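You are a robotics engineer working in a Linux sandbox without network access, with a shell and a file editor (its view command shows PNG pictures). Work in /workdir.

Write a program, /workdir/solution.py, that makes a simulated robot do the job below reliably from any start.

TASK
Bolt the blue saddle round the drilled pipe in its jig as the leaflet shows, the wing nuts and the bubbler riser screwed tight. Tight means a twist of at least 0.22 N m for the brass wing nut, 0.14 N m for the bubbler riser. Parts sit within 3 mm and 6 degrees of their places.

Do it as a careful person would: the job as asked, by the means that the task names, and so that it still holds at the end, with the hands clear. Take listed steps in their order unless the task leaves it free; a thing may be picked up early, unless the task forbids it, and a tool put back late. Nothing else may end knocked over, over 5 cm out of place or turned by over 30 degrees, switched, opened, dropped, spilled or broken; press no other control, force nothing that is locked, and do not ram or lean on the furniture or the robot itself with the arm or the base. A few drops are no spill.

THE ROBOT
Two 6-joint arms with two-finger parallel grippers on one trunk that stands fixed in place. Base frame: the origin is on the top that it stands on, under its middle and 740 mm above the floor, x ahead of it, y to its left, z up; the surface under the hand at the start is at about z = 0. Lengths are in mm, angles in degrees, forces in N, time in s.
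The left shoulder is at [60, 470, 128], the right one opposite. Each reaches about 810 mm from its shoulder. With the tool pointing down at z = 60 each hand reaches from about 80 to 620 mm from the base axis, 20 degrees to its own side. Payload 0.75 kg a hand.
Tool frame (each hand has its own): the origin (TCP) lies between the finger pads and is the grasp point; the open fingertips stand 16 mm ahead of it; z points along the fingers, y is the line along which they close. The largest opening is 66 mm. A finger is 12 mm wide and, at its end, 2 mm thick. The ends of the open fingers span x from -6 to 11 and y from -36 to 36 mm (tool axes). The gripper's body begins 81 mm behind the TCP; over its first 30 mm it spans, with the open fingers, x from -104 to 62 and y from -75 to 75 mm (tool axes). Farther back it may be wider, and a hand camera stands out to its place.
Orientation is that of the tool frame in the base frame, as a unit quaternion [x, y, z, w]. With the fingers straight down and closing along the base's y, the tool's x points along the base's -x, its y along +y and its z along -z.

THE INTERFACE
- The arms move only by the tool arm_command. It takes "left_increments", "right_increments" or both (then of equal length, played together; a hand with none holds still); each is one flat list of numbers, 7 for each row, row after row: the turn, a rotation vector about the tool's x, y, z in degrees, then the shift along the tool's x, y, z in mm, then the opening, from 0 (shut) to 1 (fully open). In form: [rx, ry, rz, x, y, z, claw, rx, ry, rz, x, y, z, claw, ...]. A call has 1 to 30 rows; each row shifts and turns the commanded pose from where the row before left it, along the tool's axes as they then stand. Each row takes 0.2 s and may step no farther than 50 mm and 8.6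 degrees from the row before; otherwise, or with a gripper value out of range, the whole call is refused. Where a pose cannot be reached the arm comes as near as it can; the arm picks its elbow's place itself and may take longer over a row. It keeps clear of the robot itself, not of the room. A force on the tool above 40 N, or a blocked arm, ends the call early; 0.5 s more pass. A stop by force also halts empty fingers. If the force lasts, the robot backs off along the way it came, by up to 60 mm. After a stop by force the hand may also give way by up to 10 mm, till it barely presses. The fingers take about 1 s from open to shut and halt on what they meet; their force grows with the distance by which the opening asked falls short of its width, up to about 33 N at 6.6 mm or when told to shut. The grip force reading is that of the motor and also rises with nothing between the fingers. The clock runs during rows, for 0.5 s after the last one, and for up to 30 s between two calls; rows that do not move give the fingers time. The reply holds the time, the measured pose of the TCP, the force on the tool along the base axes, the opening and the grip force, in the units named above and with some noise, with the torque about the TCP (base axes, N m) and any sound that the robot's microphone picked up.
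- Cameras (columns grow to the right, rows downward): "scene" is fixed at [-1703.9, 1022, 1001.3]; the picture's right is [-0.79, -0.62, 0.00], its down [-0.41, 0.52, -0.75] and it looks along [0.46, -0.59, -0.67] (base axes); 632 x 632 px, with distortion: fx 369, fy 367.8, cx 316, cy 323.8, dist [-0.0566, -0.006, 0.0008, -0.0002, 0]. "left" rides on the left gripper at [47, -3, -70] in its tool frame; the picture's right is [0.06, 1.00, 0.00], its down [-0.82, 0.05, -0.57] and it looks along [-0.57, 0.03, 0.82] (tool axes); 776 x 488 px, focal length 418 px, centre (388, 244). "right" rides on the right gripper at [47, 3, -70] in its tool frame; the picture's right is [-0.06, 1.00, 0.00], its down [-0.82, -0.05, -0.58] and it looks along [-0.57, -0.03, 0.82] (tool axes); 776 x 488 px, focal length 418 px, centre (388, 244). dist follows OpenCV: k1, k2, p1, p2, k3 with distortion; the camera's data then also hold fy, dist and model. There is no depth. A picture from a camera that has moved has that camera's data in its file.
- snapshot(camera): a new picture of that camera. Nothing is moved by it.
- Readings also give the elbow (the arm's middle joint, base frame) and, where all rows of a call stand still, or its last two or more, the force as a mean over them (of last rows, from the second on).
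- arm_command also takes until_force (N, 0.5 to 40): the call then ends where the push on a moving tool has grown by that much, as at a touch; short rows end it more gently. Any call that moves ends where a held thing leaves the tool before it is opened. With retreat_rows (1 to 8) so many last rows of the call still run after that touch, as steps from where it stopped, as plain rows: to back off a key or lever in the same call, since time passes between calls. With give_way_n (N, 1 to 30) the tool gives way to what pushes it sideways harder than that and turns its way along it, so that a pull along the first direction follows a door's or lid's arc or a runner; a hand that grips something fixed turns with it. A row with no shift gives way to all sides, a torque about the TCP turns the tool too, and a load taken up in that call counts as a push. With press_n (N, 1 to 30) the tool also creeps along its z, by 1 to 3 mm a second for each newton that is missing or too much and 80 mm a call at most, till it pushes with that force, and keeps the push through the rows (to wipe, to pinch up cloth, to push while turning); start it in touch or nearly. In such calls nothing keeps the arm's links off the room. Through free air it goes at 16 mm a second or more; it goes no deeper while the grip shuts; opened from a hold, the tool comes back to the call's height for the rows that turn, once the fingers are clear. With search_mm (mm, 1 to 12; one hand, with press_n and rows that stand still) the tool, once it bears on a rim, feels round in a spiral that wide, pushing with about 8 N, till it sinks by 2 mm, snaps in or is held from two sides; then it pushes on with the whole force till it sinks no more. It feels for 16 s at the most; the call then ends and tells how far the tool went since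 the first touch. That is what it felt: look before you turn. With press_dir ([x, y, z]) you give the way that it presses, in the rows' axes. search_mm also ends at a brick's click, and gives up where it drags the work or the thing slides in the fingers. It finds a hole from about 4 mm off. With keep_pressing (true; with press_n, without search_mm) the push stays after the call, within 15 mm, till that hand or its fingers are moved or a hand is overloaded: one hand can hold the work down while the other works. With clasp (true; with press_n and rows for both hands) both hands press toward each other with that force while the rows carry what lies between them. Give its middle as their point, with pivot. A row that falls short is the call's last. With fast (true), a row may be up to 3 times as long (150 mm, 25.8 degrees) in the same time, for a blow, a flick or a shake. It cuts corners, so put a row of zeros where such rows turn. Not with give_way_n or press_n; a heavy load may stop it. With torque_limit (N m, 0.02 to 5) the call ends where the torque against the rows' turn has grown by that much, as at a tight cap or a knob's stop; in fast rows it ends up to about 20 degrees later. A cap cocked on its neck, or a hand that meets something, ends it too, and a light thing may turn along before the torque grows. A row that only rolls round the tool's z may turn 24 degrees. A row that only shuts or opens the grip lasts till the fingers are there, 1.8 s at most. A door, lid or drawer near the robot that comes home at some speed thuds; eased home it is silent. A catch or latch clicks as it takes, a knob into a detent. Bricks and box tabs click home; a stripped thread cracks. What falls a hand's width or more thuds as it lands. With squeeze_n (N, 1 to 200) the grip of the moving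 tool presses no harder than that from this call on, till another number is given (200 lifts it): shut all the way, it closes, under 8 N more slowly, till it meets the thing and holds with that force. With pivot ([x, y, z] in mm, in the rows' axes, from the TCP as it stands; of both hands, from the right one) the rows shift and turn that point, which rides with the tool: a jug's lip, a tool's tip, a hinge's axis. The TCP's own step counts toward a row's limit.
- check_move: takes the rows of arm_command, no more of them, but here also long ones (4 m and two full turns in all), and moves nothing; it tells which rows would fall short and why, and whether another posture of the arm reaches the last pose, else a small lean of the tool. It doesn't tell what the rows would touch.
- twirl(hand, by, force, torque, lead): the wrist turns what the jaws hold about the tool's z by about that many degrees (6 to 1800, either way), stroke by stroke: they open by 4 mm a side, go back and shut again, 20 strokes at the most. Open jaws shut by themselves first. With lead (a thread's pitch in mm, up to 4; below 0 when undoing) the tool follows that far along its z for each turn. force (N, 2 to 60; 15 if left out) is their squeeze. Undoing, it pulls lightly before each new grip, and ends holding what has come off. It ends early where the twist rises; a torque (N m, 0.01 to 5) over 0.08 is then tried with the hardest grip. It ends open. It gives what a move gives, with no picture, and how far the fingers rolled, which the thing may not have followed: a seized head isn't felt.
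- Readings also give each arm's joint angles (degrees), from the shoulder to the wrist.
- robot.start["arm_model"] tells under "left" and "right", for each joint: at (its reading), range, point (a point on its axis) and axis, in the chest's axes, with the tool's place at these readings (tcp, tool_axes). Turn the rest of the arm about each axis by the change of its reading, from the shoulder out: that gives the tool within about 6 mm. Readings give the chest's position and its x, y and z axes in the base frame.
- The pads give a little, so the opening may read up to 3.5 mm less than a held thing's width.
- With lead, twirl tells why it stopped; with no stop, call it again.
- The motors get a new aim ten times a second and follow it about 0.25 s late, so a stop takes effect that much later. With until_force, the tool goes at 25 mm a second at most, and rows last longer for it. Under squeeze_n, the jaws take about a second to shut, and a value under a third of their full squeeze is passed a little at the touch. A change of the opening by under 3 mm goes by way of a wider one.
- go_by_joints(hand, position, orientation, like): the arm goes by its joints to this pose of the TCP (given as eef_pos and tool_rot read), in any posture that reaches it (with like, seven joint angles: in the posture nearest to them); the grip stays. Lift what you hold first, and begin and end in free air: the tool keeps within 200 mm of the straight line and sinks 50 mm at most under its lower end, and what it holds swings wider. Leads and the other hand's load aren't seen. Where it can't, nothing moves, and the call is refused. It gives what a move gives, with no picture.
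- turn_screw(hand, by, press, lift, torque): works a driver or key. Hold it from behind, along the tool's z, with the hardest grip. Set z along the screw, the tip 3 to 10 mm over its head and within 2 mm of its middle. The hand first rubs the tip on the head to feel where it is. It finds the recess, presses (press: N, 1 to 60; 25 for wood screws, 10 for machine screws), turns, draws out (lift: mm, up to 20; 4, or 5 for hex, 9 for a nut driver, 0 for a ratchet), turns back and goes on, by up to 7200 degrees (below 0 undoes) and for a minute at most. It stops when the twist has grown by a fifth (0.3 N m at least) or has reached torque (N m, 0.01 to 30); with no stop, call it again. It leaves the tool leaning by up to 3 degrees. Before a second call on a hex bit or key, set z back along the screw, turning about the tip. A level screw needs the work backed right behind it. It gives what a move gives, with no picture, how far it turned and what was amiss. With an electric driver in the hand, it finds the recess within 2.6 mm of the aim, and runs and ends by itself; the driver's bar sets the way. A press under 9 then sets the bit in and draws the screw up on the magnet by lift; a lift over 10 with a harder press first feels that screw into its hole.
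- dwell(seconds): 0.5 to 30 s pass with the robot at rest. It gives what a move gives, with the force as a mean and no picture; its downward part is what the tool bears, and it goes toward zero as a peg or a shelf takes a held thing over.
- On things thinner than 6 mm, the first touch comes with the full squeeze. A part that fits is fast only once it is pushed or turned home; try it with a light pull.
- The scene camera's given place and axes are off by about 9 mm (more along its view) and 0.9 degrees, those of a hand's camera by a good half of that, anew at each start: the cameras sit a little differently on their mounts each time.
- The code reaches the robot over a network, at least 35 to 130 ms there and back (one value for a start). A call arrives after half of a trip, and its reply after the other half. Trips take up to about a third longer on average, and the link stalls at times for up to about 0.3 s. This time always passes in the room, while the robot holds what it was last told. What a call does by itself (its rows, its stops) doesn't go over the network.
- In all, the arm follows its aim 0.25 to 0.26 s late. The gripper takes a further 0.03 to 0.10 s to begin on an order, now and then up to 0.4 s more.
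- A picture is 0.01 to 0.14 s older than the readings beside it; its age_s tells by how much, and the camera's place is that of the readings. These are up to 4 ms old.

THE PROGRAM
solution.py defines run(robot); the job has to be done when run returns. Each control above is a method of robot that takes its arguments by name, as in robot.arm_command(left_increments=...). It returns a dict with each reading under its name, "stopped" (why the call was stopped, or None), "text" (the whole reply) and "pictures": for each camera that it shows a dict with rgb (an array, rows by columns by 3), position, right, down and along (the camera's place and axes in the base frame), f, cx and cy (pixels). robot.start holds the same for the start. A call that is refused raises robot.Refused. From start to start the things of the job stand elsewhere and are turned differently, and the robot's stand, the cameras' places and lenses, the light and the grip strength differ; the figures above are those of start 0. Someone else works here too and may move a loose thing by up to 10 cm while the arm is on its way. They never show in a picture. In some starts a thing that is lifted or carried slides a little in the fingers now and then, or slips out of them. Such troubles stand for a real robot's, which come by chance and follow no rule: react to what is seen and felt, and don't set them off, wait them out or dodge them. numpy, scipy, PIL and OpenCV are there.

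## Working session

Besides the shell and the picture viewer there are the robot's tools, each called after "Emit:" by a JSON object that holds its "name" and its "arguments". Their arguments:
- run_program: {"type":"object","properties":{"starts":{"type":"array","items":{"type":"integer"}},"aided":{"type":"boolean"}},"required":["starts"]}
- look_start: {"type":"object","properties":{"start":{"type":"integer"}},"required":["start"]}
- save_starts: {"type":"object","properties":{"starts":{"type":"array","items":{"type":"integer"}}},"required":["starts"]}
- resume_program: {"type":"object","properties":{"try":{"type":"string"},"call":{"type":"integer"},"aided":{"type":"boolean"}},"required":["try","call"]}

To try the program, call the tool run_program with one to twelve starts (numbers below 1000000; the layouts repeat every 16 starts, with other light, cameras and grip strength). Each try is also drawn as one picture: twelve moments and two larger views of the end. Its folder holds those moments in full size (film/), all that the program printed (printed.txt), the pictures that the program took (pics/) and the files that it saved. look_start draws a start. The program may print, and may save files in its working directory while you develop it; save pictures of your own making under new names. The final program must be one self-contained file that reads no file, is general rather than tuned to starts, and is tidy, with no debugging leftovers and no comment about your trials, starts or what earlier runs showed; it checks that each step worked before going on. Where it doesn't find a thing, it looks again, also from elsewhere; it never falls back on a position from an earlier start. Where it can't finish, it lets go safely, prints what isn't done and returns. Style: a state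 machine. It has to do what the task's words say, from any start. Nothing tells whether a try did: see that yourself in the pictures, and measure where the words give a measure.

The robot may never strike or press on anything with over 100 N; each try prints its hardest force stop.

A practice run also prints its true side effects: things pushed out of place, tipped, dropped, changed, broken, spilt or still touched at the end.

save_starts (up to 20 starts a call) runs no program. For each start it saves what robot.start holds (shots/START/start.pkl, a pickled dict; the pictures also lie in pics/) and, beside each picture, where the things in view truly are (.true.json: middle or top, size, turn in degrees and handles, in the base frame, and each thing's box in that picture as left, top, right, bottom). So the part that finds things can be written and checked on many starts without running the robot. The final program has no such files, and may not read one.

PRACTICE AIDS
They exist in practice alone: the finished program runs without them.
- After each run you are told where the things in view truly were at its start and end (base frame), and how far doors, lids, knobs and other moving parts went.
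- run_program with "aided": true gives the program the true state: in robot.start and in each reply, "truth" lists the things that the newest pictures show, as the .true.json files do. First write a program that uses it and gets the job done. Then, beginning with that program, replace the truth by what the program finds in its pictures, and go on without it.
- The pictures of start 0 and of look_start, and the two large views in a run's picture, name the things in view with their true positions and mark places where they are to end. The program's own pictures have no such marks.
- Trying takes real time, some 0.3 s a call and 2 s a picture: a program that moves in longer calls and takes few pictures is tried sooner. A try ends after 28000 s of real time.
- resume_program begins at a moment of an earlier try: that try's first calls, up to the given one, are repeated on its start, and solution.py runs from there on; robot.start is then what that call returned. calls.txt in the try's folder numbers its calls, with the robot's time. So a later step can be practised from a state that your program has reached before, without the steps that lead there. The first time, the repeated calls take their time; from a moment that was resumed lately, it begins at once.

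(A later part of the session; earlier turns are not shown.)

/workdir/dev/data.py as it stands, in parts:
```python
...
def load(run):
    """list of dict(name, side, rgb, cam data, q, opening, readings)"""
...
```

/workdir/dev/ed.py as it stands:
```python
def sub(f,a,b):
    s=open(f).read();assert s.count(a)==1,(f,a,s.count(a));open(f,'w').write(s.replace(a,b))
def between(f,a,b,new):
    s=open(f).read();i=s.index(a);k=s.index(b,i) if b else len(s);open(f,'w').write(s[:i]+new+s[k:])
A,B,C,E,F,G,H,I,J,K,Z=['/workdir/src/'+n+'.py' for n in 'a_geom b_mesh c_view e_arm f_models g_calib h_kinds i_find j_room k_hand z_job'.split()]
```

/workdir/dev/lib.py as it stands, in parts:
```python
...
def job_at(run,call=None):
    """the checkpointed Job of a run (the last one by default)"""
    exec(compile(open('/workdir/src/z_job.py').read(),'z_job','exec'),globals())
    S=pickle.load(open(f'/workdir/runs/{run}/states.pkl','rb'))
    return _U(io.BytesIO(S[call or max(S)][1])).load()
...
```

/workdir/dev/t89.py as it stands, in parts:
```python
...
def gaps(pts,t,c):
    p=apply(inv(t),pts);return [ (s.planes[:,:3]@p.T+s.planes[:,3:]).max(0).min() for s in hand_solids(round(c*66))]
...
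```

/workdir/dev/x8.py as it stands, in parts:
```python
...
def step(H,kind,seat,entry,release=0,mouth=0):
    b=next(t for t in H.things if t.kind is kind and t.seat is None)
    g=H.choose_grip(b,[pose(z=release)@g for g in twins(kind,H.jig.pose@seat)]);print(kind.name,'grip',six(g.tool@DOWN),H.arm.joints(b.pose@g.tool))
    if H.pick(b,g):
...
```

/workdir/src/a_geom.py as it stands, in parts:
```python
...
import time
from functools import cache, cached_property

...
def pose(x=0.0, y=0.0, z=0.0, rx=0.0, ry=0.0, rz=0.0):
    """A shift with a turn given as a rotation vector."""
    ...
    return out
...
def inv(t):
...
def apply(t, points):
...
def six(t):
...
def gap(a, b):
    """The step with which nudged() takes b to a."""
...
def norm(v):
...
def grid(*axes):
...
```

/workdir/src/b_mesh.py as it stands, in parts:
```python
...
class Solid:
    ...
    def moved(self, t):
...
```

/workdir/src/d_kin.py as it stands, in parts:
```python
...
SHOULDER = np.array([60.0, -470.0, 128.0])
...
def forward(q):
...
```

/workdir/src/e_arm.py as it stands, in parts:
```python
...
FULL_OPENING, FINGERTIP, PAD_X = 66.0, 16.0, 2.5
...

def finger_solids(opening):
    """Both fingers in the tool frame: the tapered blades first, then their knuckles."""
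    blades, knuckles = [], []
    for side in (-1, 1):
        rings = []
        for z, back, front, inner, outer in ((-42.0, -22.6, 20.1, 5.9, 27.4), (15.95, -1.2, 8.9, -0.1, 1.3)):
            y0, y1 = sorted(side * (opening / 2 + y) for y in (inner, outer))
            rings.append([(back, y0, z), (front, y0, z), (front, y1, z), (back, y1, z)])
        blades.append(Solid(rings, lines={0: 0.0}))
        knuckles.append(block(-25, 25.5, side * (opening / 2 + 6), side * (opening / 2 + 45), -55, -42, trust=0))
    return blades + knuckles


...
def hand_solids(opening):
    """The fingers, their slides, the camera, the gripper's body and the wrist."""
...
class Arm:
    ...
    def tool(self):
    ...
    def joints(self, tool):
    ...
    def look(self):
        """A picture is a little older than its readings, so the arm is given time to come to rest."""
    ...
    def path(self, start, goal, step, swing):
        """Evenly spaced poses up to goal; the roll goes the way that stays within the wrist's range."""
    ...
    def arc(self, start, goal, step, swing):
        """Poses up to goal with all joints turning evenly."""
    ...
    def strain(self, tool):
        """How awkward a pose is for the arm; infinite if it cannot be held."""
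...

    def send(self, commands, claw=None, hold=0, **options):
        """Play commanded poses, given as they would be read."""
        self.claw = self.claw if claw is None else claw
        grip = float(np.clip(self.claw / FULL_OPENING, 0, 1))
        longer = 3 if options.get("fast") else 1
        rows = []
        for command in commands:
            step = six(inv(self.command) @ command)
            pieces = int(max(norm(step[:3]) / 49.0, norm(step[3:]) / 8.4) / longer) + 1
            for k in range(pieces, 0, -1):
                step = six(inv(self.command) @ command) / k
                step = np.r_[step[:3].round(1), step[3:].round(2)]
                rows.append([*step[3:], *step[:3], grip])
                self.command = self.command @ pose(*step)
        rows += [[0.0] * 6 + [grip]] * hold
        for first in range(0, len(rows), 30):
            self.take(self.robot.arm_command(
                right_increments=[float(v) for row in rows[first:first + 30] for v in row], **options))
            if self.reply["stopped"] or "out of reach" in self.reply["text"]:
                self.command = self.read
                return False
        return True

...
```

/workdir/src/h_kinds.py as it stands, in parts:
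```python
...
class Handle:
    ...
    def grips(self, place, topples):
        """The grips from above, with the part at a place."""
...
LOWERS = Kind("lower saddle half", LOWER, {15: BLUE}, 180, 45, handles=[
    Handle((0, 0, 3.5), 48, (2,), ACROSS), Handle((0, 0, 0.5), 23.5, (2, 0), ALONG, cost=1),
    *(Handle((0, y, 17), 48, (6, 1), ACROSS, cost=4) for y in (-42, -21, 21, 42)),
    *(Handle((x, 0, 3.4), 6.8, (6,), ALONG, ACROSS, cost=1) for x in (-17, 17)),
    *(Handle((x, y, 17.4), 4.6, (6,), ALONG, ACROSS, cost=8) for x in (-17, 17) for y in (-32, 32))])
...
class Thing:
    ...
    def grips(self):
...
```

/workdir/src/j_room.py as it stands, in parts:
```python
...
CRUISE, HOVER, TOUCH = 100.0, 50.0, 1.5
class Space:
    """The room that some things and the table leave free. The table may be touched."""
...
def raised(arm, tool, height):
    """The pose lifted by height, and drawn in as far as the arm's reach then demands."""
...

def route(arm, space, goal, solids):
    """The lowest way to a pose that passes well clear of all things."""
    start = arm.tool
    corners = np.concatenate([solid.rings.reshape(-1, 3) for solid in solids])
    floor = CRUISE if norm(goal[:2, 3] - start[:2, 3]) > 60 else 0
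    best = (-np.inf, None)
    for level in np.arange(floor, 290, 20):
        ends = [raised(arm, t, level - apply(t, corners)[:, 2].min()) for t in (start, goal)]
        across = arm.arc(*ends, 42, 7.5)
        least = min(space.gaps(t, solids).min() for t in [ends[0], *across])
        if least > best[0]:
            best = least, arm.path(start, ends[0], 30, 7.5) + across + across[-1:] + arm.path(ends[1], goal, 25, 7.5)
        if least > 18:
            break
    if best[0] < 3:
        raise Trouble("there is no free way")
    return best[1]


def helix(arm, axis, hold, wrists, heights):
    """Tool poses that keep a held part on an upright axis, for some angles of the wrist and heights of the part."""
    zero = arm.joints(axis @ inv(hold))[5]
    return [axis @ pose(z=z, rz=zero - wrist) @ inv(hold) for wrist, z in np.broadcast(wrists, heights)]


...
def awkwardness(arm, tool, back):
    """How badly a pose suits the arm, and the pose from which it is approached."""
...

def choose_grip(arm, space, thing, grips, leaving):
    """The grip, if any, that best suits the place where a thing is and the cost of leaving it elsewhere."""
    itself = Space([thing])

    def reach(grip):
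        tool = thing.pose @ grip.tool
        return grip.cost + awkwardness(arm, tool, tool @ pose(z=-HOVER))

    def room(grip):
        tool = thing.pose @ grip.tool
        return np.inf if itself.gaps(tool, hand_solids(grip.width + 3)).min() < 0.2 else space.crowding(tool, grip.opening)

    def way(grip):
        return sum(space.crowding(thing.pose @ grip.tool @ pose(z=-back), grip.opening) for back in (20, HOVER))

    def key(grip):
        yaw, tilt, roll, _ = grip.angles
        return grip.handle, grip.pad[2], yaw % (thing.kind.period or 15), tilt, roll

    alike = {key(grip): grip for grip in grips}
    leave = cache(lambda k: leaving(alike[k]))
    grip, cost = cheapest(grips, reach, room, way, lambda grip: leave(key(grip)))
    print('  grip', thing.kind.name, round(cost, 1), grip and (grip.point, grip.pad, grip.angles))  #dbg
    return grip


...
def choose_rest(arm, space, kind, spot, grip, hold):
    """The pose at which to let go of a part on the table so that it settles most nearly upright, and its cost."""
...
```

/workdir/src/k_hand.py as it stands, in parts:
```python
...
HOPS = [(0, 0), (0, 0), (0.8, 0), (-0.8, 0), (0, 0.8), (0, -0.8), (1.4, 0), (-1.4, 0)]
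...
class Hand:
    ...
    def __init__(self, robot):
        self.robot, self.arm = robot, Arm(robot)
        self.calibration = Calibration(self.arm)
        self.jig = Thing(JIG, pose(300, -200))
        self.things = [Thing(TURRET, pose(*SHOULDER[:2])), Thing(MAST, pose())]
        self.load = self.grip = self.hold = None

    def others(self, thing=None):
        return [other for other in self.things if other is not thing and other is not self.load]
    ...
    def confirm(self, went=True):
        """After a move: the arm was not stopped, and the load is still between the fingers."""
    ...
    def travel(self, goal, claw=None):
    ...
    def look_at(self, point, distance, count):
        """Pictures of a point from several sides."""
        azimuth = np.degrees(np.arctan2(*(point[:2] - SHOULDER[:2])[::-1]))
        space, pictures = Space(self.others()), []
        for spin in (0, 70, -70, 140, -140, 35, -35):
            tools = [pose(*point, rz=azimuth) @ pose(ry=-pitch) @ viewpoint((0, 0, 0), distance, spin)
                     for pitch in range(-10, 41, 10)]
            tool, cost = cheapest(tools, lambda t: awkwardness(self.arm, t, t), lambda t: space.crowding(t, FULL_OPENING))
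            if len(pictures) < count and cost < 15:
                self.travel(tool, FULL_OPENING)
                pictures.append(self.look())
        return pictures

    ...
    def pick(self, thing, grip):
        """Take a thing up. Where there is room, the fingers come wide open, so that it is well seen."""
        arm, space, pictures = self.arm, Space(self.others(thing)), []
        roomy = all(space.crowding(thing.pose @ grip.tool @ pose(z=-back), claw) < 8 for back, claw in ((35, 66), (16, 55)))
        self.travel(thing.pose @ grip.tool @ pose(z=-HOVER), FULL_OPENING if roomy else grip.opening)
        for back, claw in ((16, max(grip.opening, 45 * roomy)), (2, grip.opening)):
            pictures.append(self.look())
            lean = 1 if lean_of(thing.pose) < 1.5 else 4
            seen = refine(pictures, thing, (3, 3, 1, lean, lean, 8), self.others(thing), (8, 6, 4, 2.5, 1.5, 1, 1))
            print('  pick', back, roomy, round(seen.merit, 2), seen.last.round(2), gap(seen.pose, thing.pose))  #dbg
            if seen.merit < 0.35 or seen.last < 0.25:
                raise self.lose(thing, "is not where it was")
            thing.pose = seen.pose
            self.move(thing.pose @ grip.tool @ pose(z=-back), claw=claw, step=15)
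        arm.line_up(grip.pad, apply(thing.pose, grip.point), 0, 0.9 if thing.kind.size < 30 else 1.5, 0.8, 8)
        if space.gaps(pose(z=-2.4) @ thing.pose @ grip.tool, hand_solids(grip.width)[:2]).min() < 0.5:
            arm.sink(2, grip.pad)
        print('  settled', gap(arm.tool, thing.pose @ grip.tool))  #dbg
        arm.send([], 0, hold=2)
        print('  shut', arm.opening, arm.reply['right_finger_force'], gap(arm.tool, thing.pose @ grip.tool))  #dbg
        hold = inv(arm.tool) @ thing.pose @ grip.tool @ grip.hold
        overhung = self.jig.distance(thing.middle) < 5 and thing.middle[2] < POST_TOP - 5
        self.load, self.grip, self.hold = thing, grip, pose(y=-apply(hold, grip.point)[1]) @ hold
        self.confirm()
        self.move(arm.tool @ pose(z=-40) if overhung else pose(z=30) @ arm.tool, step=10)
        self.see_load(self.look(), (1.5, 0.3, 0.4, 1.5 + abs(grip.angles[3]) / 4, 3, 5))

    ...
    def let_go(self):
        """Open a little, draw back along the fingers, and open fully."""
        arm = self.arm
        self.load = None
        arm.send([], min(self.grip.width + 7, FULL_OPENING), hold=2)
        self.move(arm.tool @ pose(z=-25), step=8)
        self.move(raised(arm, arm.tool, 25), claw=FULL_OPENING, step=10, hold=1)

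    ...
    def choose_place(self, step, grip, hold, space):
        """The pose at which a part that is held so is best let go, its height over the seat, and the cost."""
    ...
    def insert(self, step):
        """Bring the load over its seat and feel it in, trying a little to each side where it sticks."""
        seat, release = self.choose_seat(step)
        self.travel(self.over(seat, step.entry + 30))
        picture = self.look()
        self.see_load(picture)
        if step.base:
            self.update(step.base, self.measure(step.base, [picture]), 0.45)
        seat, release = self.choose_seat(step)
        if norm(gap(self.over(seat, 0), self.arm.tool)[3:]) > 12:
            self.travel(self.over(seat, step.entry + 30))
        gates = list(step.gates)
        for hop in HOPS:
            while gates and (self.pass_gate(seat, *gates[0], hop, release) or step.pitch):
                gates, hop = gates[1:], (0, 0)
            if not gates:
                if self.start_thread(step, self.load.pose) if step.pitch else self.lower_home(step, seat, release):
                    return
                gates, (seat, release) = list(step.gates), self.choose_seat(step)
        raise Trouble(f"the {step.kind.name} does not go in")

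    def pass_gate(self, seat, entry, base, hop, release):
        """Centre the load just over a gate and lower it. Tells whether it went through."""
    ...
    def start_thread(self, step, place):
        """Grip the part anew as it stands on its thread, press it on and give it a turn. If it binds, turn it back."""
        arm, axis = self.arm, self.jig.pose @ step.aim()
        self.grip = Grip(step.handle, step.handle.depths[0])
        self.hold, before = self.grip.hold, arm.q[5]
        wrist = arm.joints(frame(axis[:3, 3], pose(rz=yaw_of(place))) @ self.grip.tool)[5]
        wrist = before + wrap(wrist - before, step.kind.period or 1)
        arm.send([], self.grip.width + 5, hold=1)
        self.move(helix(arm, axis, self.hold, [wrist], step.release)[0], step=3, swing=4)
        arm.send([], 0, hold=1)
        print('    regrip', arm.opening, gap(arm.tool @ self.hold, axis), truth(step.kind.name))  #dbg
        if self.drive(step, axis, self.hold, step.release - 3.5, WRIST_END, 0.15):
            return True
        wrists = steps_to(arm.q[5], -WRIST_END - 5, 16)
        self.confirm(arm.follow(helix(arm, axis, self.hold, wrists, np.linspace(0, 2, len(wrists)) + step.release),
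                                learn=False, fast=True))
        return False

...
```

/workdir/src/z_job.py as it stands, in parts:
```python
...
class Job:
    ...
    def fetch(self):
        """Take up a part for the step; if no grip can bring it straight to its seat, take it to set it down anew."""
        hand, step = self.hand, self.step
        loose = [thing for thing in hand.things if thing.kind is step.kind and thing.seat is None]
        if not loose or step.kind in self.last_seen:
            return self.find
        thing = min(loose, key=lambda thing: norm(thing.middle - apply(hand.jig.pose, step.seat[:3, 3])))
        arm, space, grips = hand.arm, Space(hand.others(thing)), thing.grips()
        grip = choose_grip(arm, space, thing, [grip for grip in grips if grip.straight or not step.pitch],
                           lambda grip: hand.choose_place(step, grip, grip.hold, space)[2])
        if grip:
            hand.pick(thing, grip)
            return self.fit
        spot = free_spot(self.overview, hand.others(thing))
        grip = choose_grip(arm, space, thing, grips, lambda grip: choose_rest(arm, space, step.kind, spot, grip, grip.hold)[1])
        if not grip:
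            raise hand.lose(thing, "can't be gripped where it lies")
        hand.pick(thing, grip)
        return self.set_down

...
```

```bash
cd /workdir/dev; python3 - <<'EOF'
import pickle,re
P=pickle.load(open('/workdir/runs/027_start20/probe.pkl','rb'))
for t,c,r in P:
    if 'short' in r['text'] and '9 (' not in r['text']: print(r);break
EOF
cat > t92.py <<'EOF'
from lib import *
J=job_at('026_start18',177);H=J.hand;arm=H.arm
th=[t for t in H.things if t.kind is LOWERS][0];print(six(th.pose),six(arm.tool))
space=Space(H.others(th));step=J.step
g=choose_grip(arm,space,th,th.grips(),lambda g:H.choose_place(step,g,g.hold,space)[2])
goal=th.pose@g.tool@pose(z=-HOVER);print(goal[:3,3],arm.joints(goal),arm.strain(goal))
S=Space(H.others());solids=hand_solids(round(g.opening))
print(S.gaps(goal,solids),S.gaps(arm.tool,solids))
corners = np.concatenate([solid.rings.reshape(-1, 3) for solid in solids])
for level in np.arange(100,290,40):
    ends=[raised(arm,t,level-apply(t,corners)[:,2].min()) for t in (arm.tool,goal)]
    ac=arm.arc(*ends,42,7.5);print(level,ends[1][:3,3],np.array([S.gaps(t,solids).min() for t in ac]).round())
EOF
python3 t92.py
```

```text
{'stopped': None, 'text': 'right hand would fall short: row 1, 2 (row 1: the arm is stretched; short by 32.0 mm and 4.0 degrees; another posture of the arm reaches the last pose)', 'right hand would fall short': 'row 1, 2 (row 1: the arm is stretched; short by 32.0 mm and 4.0 degrees; another posture of the arm reaches the last pose)'}
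[ 90.18 117.48   0.11   0.14   0.18 134.38] [ 116.76   79.51  218.37 -167.36   33.24    1.89]
  grip lower saddle half 7.3 (array([  0., -21.,  17.]), array([ 2.5,  0. , 10. ]), (np.int64(-90), np.int64(-12), np.int64(0), np.int64(0)))
[ 98.23 125.27  76.28] [89.19 49.31 42.18 -8.82 80.11 45.66] 1.919034412681102
[20.   20.   20.   20.   20.   15.89 20.   20.   19.23] [20.   20.   20.   20.   19.32 20.   11.64 20.   13.09]
100 [ 98.23 125.27 117.46] [ 7. 15.  8. -3. 10. 15. 15.]
140 [ 96.95 105.31 157.46] [ 6. 10.  5. -8. -1.  2.  2.]
180 [ 96.31  95.33 197.46] [ 4.  8.  3. -9. -8. -2. -4.]
220 [ 94.39  65.4  237.46] [  1.  -1.  -4. -17. -20. -17. -17.]
260 [ 93.1   45.44 277.46] [ -3. -12. -14. -21. -23. -22. -25.]
```

```bash
cd /workdir/dev; cat > e3.py <<'EOF'
from ed import *
# --- robot's own verdict
sub(E,'''    def send(self, commands''','''    def allows(self, tool):
        """Whether the robot would take the hand to a pose; near its own body it may not."""
        if norm(tool[:2, 3] - SHOULDER[:2]) > 270 and norm(tool[:2, 3]) > 220:
            return True
        way = [*self.arc(self.tool, pose(z=100) @ tool, 150, 25), tool]
        commands = [self.command] + [forward(self.joints(t) - self.offsets) for t in way]
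        steps = [six(inv(a) @ b) for a, b in zip(commands, commands[1:])]
        try:
            reply = self.robot.check_move(right_increments=[float(v) for step in steps for v in (*step[3:], *step[:3], 1)])
        except self.robot.Refused:
            return True
        return f" {len(steps)} (row" not in reply["text"]

    def send(self, commands''')
sub(E,'''def finger_solids''','''class Barred(Trouble):
    """There is no free way to a pose; nothing has moved."""


def finger_solids''')
# --- route
between(J,'def route(','def helix','''def aside(arm, tool, azimuth):
    """The pose swung about the shoulder until it lies no farther toward the mast than an azimuth."""
    excess = arm.joints(tool)[0] - azimuth
    return pose(*SHOULDER, rz=-excess) @ pose(*-SHOULDER) @ tool if excess > 0 else tool


def route(arm, space, goal, solids):
    """The lowest way to a pose that passes well clear of all things. By the mast, the hand may have to turn aside."""
    start = arm.tool
    corners = np.concatenate([solid.rings.reshape(-1, 3) for solid in solids])
    floor = CRUISE if norm(goal[:2, 3] - start[:2, 3]) > 60 else 0
    best = (-np.inf, None)
    for level, azimuth in grid(np.arange(floor, 290, 20), (180, 72)):
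        first, last = (raised(arm, t, level - apply(t, corners)[:, 2].min()) for t in (start, goal))
        stops = first, aside(arm, first, azimuth), aside(arm, last, azimuth), last
        across = [t for a, b in zip(stops, stops[1:]) if a is not b for t in (*arm.arc(a, b, 42, 7.5), b)]
        least = min(space.gaps(t, solids).min() for t in [first, *across])
        if least > best[0] + 0.5:
            best = least, arm.path(start, first, 30, 7.5) + across + arm.path(last, goal, 25, 7.5)
        if least > 18:
            break
    if best[0] < 3:
        raise Barred("there is no free way")
    return best[1]


''')
sub(J,'''def choose_grip(arm, space, thing, grips, leaving):
    """The grip, if any, that best suits the place where a thing is and the cost of leaving it elsewhere."""
    itself = Space([thing])

    def reach(grip):
        tool = thing.pose @ grip.tool
        return grip.cost + awkwardness(arm, tool, tool @ pose(z=-HOVER))
''','''def choose_grip(arm, space, thing, grips, leaving, tried):
    """The grip, if any, that best suits the place where a thing is and the cost of leaving it elsewhere.
    Poses of the hand that have been tried before are shunned."""
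    itself = Space([thing])

    def reach(grip):
        tool = thing.pose @ grip.tool
        repeats = sum(norm(gap(tool, other)) < 20 for other in tried if norm(tool[:3, 3] - other[:3, 3]) < 12)
        return grip.cost + awkwardness(arm, tool, tool @ pose(z=-HOVER)) + 5 * repeats
''')
sub(J,'''lambda grip: leave(key(grip)))''','''lambda grip: leave(key(grip)),
                          lambda grip: 0 if arm.allows(thing.pose @ grip.tool) else np.inf)''')
sub(Z,'space)[2])','space)[2], hand.tried)')
sub(Z,'''        grip = choose_grip(arm, space, thing, grips, lambda grip: choose_rest(arm, space, step.kind, spot, grip, grip.hold)[1])
''','''        grip = choose_grip(arm, space, thing, grips,
                           lambda grip: choose_rest(arm, space, step.kind, spot, grip, grip.hold)[1], hand.tried)
''')
sub(K,'''        self.load = self.grip = self.hold = None
''','''        self.load = self.grip = self.hold = None
        self.tried = []
''')
sub(K,'''        arm, space, pictures = self.arm, Space(self.others(thing)), []
''','''        arm, space, pictures = self.arm, Space(self.others(thing)), []
        self.tried.append(thing.pose @ grip.tool)
''')
sub(K,'''            if len(pictures) < count and cost < 15:
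                self.travel(tool, FULL_OPENING)
                pictures.append(self.look())
''','''            if len(pictures) < count and cost < 15 and self.arm.allows(tool):
                with suppress(Barred):
                    self.travel(tool, FULL_OPENING)
                    pictures.append(self.look())
''')
sub(A,'from functools','from contextlib import suppress\nfrom functools')
# --- release width
sub(K,'min(self.grip.width + 7, FULL_OPENING)','min(max(self.grip.width, arm.opening + 1) + 7, FULL_OPENING)')
# --- gates of threads
sub(K,'''        for hop in HOPS:
            while gates and (self.pass_gate(seat, *gates[0], hop, release) or step.pitch):
''','''        for attempt, hop in enumerate(HOPS):
            ease = min(0.35 * attempt, 1.1) if step.pitch else 0
            while gates and self.pass_gate(seat, *gates[0], hop, release + ease):
''')
sub(K,'''        arm.send([], 0, hold=1)
        print('    regrip',''','''        self.confirm(arm.send([], 0, hold=1))
        print('    regrip',''')
EOF
python3 e3.py; sed -i 's/H.choose_place(step,g,g.hold,space)\[2\])/H.choose_place(step,g,g.hold,space)[2],[])/; s/^J=job_at/Arm.allows=lambda s,t:True\nJ=job_at/' t92.py; cat >> t92.py <<'EOF'
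import time;t0=time.time();r=route(arm,S,goal,solids);print(time.time()-t0,len(r),np.array([S.gaps(t,solids).min() for t in r]).round(),np.array([arm.joints(t)[[0,5]] for t in r]).T.round())
EOF
python3 t92.py | tail -4; cat mock.py reg.py
```

```text
220 [ 94.39  65.4  237.46] [  1.  -1.  -4. -17. -20. -17. -17.]
260 [ 93.1   45.44 277.46] [ -3. -12. -14. -21. -23. -22. -25.]
0.3184657096862793 23 [12. 20. 20. 20. 20. 20. 20. 20. 20. 20. 20. 20. 20. 20. 20. 20. 20. 20. 20. 20. 16. 16. 16.] [[ 84.  81.  78.  75.  72.  72.  72.  72.  72.  72.  72.  72.  72.  72.  72.  75.  78.  81.  83.  86.  89.  89.  89.]
 [-73. -73. -73. -73. -73. -73. -59. -44. -29. -14.   1.  16.  31.  46.  46.  46.  46.  46.  46.  46.  46.  46.  46.]]
"""mock.py run call: the state machine on a perfect robot with perfect sight, to catch slips of the pen"""
exec(open("/workdir/dev/lib.py").read())
import time
RUN=sys.argv[1];J=job_at(RUN,int(sys.argv[2]));H=J.hand;A=H.arm

N=Job.__new__(Job);Hand0=Hand;Hand=lambda r:H;Job.__init__(N,None);Hand=Hand0
N.overview=shots(RUN,J,range(13));J=N
for t in H.things:
    if t.kind: t.kind=t.kind
class R:
    Refused=KeyError
    def __init__(s): s.t=0;s.at=A.command.copy();s.open=66;s.calls=0;s.pics=0
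    def reply(s,stopped=None,tz=0):
        return dict(time_s=round(s.t,1),right_eef_pos=s.at[:3,3]-A.bias,right_tool_rot=Rotation.from_matrix(s.at[:3,:3]).as_quat(),right_opening=s.open,stopped=stopped,text='',
            right_wrist_force=[0,0,0],right_wrist_torque=[0,0,tz],right_finger_force=0,**{'right_joint angles':[0]*7})
    def arm_command(s,right_increments,**k):
        rows=np.reshape(right_increments,(-1,7));assert 0<len(rows)<=30;s.calls+=1
        m=3 if k.get('fast') else 1
        if J.step and J.step.part and J.step.twist and J.step.height<.5 and 'torque_limit' in k: rows=rows[:1]
        for r in rows:
            assert norm(r[:3])<=8.6*m and norm(r[3:6])<=50*m
            s.at=s.at@pose(*r[3:6],*r[:3]);s.t+=.2;s.open=66*r[6] or 24
            q=joints_for(s.at);assert (q>JOINT_LOW-.1).all() and (q<JOINT_HIGH+.1).all(),q
        s.t+=.6
        low=J.step and J.step.part and J.step.twist and J.step.height<.5
        return s.reply('torque' if low and 'torque_limit' in k else None,1)
    def go_by_joints(s,hand,position,orientation,like):
        s.at=frame(position+A.bias,Rotation.from_quat(orientation).as_matrix());return s.reply()
    def snapshot(s,camera):
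        c=s.at@CAMERA_MOUNT;s.pics+=1
        return dict(pictures=dict(right=dict(rgb=np.zeros((488,776,3),np.uint8),f=418,cx=388,cy=244,position=c[:3,3],right=c[:3,0],down=c[:3,1],along=c[:3,2])))
A.robot=H.robot=J.robot=R();A.lead=lambda q,w:np.zeros(6)
def refine(p,t,*a,**k):
    r=Thing(t.mesh,t.pose,t.kind,.8);r.support=r.last=np.float64(.8);return r
Calibration.see_jig=lambda *a,**k:True
rolls=[5,0,0,0]
def roll_by_print(*a): return rolls.pop(0)
t0=time.time();J.run(J.choose);print(A.robot.calls,A.robot.pics,time.time()-t0)
from lib import *
import lib,time,sys
RUNS=sys.argv[2:] or ('016_start3','016_start4','016_start6','016_start7','020_start1','022_start8','023_start21','024_start37','024_start25')
only=sys.argv[1].split(',') if len(sys.argv)>1 and sys.argv[1]!='all' else None
for run in RUNS:
    S=pickle.load(open(f'/workdir/runs/{run}/states.pkl','rb'));J=job_at(run,min(S))
    n=int([l for l in open(f'/workdir/runs/{run}/out.txt') if l.startswith('== choose')][0].split()[-1])
    P=shots(run,J,range(n));print('#',run,n)
    old=J.hand.things[:]
    for k in lib.STOCK:
        if only and k.name.split()[-1] not in only: continue
        order=list(lib.STOCK);known=[t for t in old if t.kind is None or t.kind in order and order.index(t.kind)<order.index(k)]
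        t0=time.time();F=search(P,k,known,lib.BENCH,lib.STOCK[k])
        print('  ',k.name,[(six(t.pose)[[0,1,2,5]].round(1).tolist(),round(float(t.merit),2),round(t.share,2)) for t in F],round(time.time()-t0,1))
```

```bash
cd /workdir; ls; wc -l src/*; cat dev/mock.py
```

```text
dev
keep
pics
runs
shots
solution.py
src
start0
v
   123 src/a_geom.py
   104 src/b_mesh.py
   204 src/c_view.py
    26 src/d_kin.py
   240 src/e_arm.py
    82 src/f_models.py
    91 src/g_calib.py
   201 src/h_kinds.py
   224 src/i_find.py
   136 src/j_room.py
   420 src/k_hand.py
   275 src/z_job.py
  2126 total
"""mock.py run call: the state machine on a perfect robot with perfect sight, to catch slips of the pen"""
exec(open("/workdir/dev/lib.py").read())
import time
RUN=sys.argv[1];J=job_at(RUN,int(sys.argv[2]));H=J.hand;A=H.arm

N=Job.__new__(Job);Hand0=Hand;Hand=lambda r:H;Job.__init__(N,None);Hand=Hand0
N.overview=shots(RUN,J,range(13));J=N
for t in H.things:
    if t.kind: t.kind=t.kind
class R:
    Refused=KeyError
    def __init__(s): s.t=0;s.at=A.command.copy();s.open=66;s.calls=0;s.pics=0
    def reply(s,stopped=None,tz=0):
        return dict(time_s=round(s.t,1),right_eef_pos=s.at[:3,3]-A.bias,right_tool_rot=Rotation.from_matrix(s.at[:3,:3]).as_quat(),right_opening=s.open,stopped=stopped,text='',
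            right_wrist_force=[0,0,0],right_wrist_torque=[0,0,tz],right_finger_force=0,**{'right_joint angles':[0]*7})
    def arm_command(s,right_increments,**k):
        rows=np.reshape(right_increments,(-1,7));assert 0<len(rows)<=30;s.calls+=1
        m=3 if k.get('fast') else 1
        if J.step and J.step.part and J.step.twist and J.step.height<.5 and 'torque_limit' in k: rows=rows[:1]
        for r in rows:
            assert norm(r[:3])<=8.6*m and norm(r[3:6])<=50*m
            s.at=s.at@pose(*r[3:6],*r[:3]);s.t+=.2;s.open=66*r[6] or 24
            q=joints_for(s.at);assert (q>JOINT_LOW-.1).all() and (q<JOINT_HIGH+.1).all(),q
        s.t+=.6
        low=J.step and J.step.part and J.step.twist and J.step.height<.5
        return s.reply('torque' if low and 'torque_limit' in k else None,1)
    def go_by_joints(s,hand,position,orientation,like):
        s.at=frame(position+A.bias,Rotation.from_quat(orientation).as_matrix());return s.reply()
    def snapshot(s,camera):
        c=s.at@CAMERA_MOUNT;s.pics+=1
        return dict(pictures=dict(right=dict(rgb=np.zeros((488,776,3),np.uint8),f=418,cx=388,cy=244,position=c[:3,3],right=c[:3,0],down=c[:3,1],along=c[:3,2])))
A.robot=H.robot=J.robot=R();A.lead=lambda q,w:np.zeros(6)
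def refine(p,t,*a,**k):
    r=Thing(t.mesh,t.pose,t.kind,.8);r.support=r.last=np.float64(.8);return r
Calibration.see_jig=lambda *a,**k:True
rolls=[5,0,0,0]
def roll_by_print(*a): return rolls.pop(0)
t0=time.time();J.run(J.choose);print(A.robot.calls,A.robot.pics,time.time()-t0)
```

```bash
cd /workdir; cat src/z_job.py
```

```text
# ---------------------------------------------------------------- the job, as a state machine

SURVEY = [(50, 190, 330, -8, 0), (80, 210, 310, 0, 0), (78, 340, 310, 0, 0), (60, 440, 310, 15, 0), (38, 380, 310, 0, 0),
          (40, 380, 310, 0, 90), (10, 380, 310, 0, 90), (-20, 320, 310, 0, 90), (-30, 200, 310, 0, 90),
          (25, 200, 310, 0, 40), (0, 300, 310, 0, -40), (-5, 440, 310, 15, -160), (50, 380, 310, 0, -160)]
TOUR = [(200, -110, 0, 0), (220, -60, 15, -10), (280, 10, 25, 15), (230, 45, -15, 0), (170, 80, -5, -20),
        (220, 110, 15, 0), (200, 170, 0, 10)]
BENCH = (40, 570, -670, 200)
PATIENCE = 16
PATIENCE = 10  #dbg
STOCK = {PIPES: 1, OUTLETS: 1, LOWERS: 1, RACKS: 1, RISERS: 1, GROMMETS: 1, NUTS: 2, BOLTS: 2, WASHERS: 2}


class Job:
    """Each state does its work and returns the next state."""

    def __init__(self, robot):
        self.robot, self.hand = robot, Hand(robot)
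        self.steps = leaflet_steps()
        self.step = self.trouble = None
        self.setbacks, self.overview, self.last_seen, self.vain = 0, [], {}, []
        self.pipe_is_true = self.disturbed = False

    def run(self, state):
        while state:
            print('>>', state.__name__, self.step and self.step.kind.name, self.hand.arm.reply['time_s'])  #dbg
            try:
                state = state()
            except Trouble as trouble:
                print('TROUBLE', trouble)  #dbg
                self.trouble, self.setbacks = trouble, self.setbacks + 1
                if isinstance(trouble, Gone):
                    self.last_seen[trouble.thing.kind] = trouble.thing.middle
                    self.vain.append(trouble.thing.middle)
                state = self.recover if self.setbacks < PATIENCE else self.give_up

    def sweep(self):
        pictures = []
        for view in SURVEY:
            self.hand.move(radial(*view), claw=FULL_OPENING)
            pictures.append(self.hand.arm.look())
        self.overview = pictures[:]
        return pictures

    def take_in(self, pictures, kind, fallen=False):
        """Add the things of a kind that are not known yet."""
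        things = self.hand.things
        missing = STOCK.get(kind, 1) - sum(thing.kind is kind for thing in things)
        found = search(pictures, kind, things, BENCH, missing, fallen) if missing else []
        missing and print('  found', kind.name, [(six(t.pose), round(t.merit, 2)) for t in found])  #dbg
        things += found

    def pursue(self, pictures, kind, area, least, trust):
        """Add one thing of a kind, however it lies. Others look like it from afar, so each is looked at from near by;
        what lies where the hand has reached in vain is trusted less."""
        def credit(thing):
            return thing.merit - 0.15 * sum(norm(thing.middle - point) < 20 for point in self.vain)

        hand, found = self.hand, []
        hints = search(pictures, kind, hand.things, area, 5, True, least)
        for hint in sorted(hints, key=lambda hint: -credit(hint) * (0.5 + hint.share)):
            print('  hint', kind.name, six(hint.pose), round(lean_of(hint.pose)), round(hint.merit, 2), round(hint.share, 2))  #dbg
            near = hand.look_at(hint.middle, 160 + 1.5 * kind.size, 3)
            found += search(near, kind, hand.things, square(hint.middle, 10 + kind.size), 1, True, 0.5)
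            print('  found', kind.name, [(six(t.pose), round(lean_of(t.pose)), round(t.merit, 2)) for t in found])  #dbg
            if found and credit(found[-1]) > 0.62:
                break
        found = sorted((thing for thing in found if credit(thing) > trust), key=credit)[-1:]
        hand.things += found
        return bool(found)

    # ---- states

    def park_left(self):
        """The left arm is not needed; it goes out of the way."""
        start, shoulder = self.robot.start, SHOULDER[:2] * [1, -1]
        at, axes = np.array(start["left_eef_pos"]), Rotation.from_quat(start["left_tool_rot"]).as_matrix()
        if at[1] < shoulder[1] - 70:
            rows = []
            for goal in (np.r_[shoulder + 380 * unit(at[:2] - shoulder), 290], np.r_[shoulder + [340, 0], 290]):
                count = int(norm(goal - at) / 45) + 1
                rows += [0, 0, 0, *((goal - at) @ axes / count).tolist(), 1] * count
                at = goal
            self.robot.arm_command(left_increments=rows)
        return self.survey

    def survey(self):
        """Calibrate at the jig, and find what stands on the bench."""
        hand = self.hand
        arm, calibration = hand.arm, hand.calibration
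        del hand.things[2:]
        arm.resync()
        hand.move(raised(arm, arm.tool, 310 - arm.tool[2, 3]), claw=FULL_OPENING)
        pictures = self.sweep()
        if not any(calibration.spot_jig(pictures[i], hand.jig.pose[:2, 3]) for i in (0, 9, 12, 1)):
            raise Trouble("the jig is not to be seen")
        for picture in pictures:
            arm.register(picture)
            calibration.see_jig(picture)
        hand.move_jig()
        for picture in pictures:
            arm.register(picture)
        hand.things += [hand.jig, spot_leaflet(pictures, (530, -200)), spot_leaflet(pictures, (400, -880))]
        for view in TOUR:
            tool = viewpoint(apply(hand.jig.pose, [0, 0, 30]), *view)
            if np.isfinite(awkwardness(arm, tool, tool) + Space(hand.things).crowding(tool, FULL_OPENING)):
                hand.travel(tool)
                pictures.append(hand.look())
        for picture in pictures:
            arm.register(picture)
        print(calibration.x, [(six(t.pose), t.merit) for t in hand.things[3:]])  #dbg
        for kind in STOCK:
            self.take_in(pictures, kind)
        cradles = [Thing(CRADLE, pose(*t.pose[:2, 3], rz=yaw_of(t.pose)), CRADLES)
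                   for t in hand.things if t.kind is PIPES and t.pose[2, 3] > 21]
        hand.things += cradles
        self.take_in(pictures, CRADLES)
        for kind in STOCK:
            self.take_in(pictures, kind, fallen=True)
        return self.choose

    def choose(self):
        """Go on with the first step that is not done. Both wing nuts are started before they are run down in turns."""
        step = next((step for step in self.steps if not step.part), None)
        slack = [other for other in self.steps if other.part and not other.done]
        if slack and not (step and step.kind is slack[0].kind):
            step = max(slack, key=lambda other: other.height)
        checkpoint('choose ' + (step.kind.name if step else ''), self)  #dbg
        self.step = step
        if not step:
            return self.finish
        if self.setbacks >= PATIENCE:
            return self.give_up
        if self.disturbed:
            return self.review
        if not self.pipe_is_true and (step.kind is OUTLETS or step.part):
            return self.true_pipe
        return self.tighten if step.part else self.fetch

    def find(self):
        """Look for the step's part: first round the place where it was last, then all over the bench."""
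        hand, kind = self.hand, self.step.kind
        if kind in self.last_seen:
            point = self.last_seen.pop(kind) * [1, 1, 0] + 10 * UP
            if self.pursue(hand.look_at(point, 280, 3), kind, square(point, 135), 0.42, 0.48):
                return self.fetch
        hand.travel(radial(*SURVEY[0]), FULL_OPENING)
        if self.pursue(self.sweep(), kind, BENCH, 0.3, 0):
            return self.fetch
        raise Trouble(f"no {kind.name} is to be seen")

    def fetch(self):
        """Take up a part for the step; if no grip can bring it straight to its seat, take it to set it down anew."""
        hand, step = self.hand, self.step
        loose = [thing for thing in hand.things if thing.kind is step.kind and thing.seat is None]
        if not loose or step.kind in self.last_seen:
            return self.find
        thing = min(loose, key=lambda thing: norm(thing.middle - apply(hand.jig.pose, step.seat[:3, 3])))
        arm, space, grips = hand.arm, Space(hand.others(thing)), thing.grips()
        grip = choose_grip(arm, space, thing, [grip for grip in grips if grip.straight or not step.pitch],
                           lambda grip: hand.choose_place(step, grip, grip.hold, space)[2], hand.tried)
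        if grip:
            hand.pick(thing, grip)
            return self.fit
        spot = free_spot(self.overview, hand.others(thing))
        grip = choose_grip(arm, space, thing, grips,
                           lambda grip: choose_rest(arm, space, step.kind, spot, grip, grip.hold)[1], hand.tried)
        if not grip:
            raise hand.lose(thing, "can't be gripped where it lies")
        hand.pick(thing, grip)
        return self.set_down

    def set_down(self):
        """Leave the load on the table, where it is then found anew."""
        hand, part = self.hand, self.hand.load
        hand.set_down(free_spot(self.overview, hand.others()))
        hand.things.remove(part)
        self.last_seen[part.kind], self.setbacks = part.middle, self.setbacks + 1
        return self.choose

    def fit(self):
        """Put the load in its place. If it slips out right over it, it may well have dropped in."""
        hand, step, part = self.hand, self.step, self.hand.load
        self.pipe_is_true &= step.kind is RISERS
        try:
            hand.insert(step)
        except Gone:
            if norm((inv(hand.jig.pose) @ part.pose)[:2, 3] - step.aim()[:2, 3]) > 6:
                raise
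            hand.things.append(part)
        lift = pose(z=step.release if step.pitch else 0, rz=yaw_of(inv(hand.jig.pose) @ part.pose))
        step.part, part.seat = part, pose(*step.aim()[:3, 3]) @ lift
        hand.move_jig()
        hand.let_go()
        return self.check

    def check(self):
        """See that the part sits in its place, and how the parts sit on which later ones are centred."""
        hand, step, part = self.hand, self.step, self.step.part
        picture = hand.look()
        hand.inspect(step, picture)
        if not step.sits_well():
            step.part = part.seat = None
            raise Trouble(f"the {step.kind.name} sits badly")
        for base in {later.base for later in self.steps if later.base and later.base.part and not later.part} - {step}:
            hand.update(base, hand.measure(base, [picture]), 0.45)
        return self.choose

    def review(self):
        """Look again at the part that was laid in last, in case it has been disturbed."""
        fitted, self.disturbed = [step for step in self.steps if step.part], False
        if not fitted or fitted[-1].twist:
            return self.choose
        self.step = fitted[-1]
        return self.check

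    def true_pipe(self):
        """The pipe rolls easily; its hole must be on top before it is covered and before it is clamped."""
        pipe = next(step for step in self.steps if step.kind is PIPES)
        self.pipe_is_true = not self.hand.true_pipe(pipe, self.step.kind is not OUTLETS)
        if self.pipe_is_true:
            return self.choose
        raise Trouble("the pipe does not lie true")

    def tighten(self):
        """Screw a part on. It is tight when, seen at its seat and turned once more, it bears its twist at once.
        Where one wing nut goes down, the other may come slack."""
        hand, step = self.hand, self.step
        step.passes += 1
        turned, firm = (hand.wind_nut if step.kind is NUTS else hand.wind_riser)(step)
        print('  wound', round(turned), firm, round(step.height, 1))  #dbg
        if turned > 60:
            for other in self.steps:
                other.tight &= other.kind is not step.kind
        elif firm and step.height > 0.6 * step.release:
            raise Trouble(f"the {step.kind.name} binds before it is home")
        else:
            step.tight = firm
        if not step.tight and step.passes > 9:
            raise Trouble(f"the {step.kind.name} does not get tight")
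        return self.choose

    def recover(self):
        """Get the hand clear of things again after a trouble. A part that won't go in is set down and gripped anew."""
        hand, arm = self.hand, self.hand.arm
        self.disturbed |= bool(norm(arm.tool[:2, 3] - hand.jig.pose[:2, 3]) < 130)
        if not hand.load and arm.opening < FULL_OPENING - 3:
            arm.send([], min(arm.opening + 6, FULL_OPENING), hold=1)
        if arm.tool[2, 3] < 200:
            arm.move(raised(arm, arm.tool, 50), step=12)
        arm.resync()
        hand.confirm()
        return self.set_down if hand.load else self.choose if self.step else self.survey

    def give_up(self):
        """Let go safely and tell what is left."""
        hand, arm = self.hand, self.hand.arm
        print("Not done:", ", ".join(step.kind.name for step in self.steps if not step.done), "-", self.trouble)
        try:
            if hand.load:
                hand.set_down(free_spot(self.overview, hand.others()))
        except Trouble as trouble:
            print("The part in the hand could not be set down with care:", trouble)
        arm.send([], min(arm.opening + 8, FULL_OPENING), hold=2)
        arm.move(raised(arm, arm.tool, 80), step=12)

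    def finish(self):
        """Take the hand well away from the work."""
        self.hand.move(raised(self.hand.arm, self.hand.arm.tool, 80), claw=FULL_OPENING)
        print("Done: the saddle is bolted round the pipe; the wing nuts and the riser are tight.")


def run(robot):
    job = Job(robot)
    job.run(job.park_left)
```

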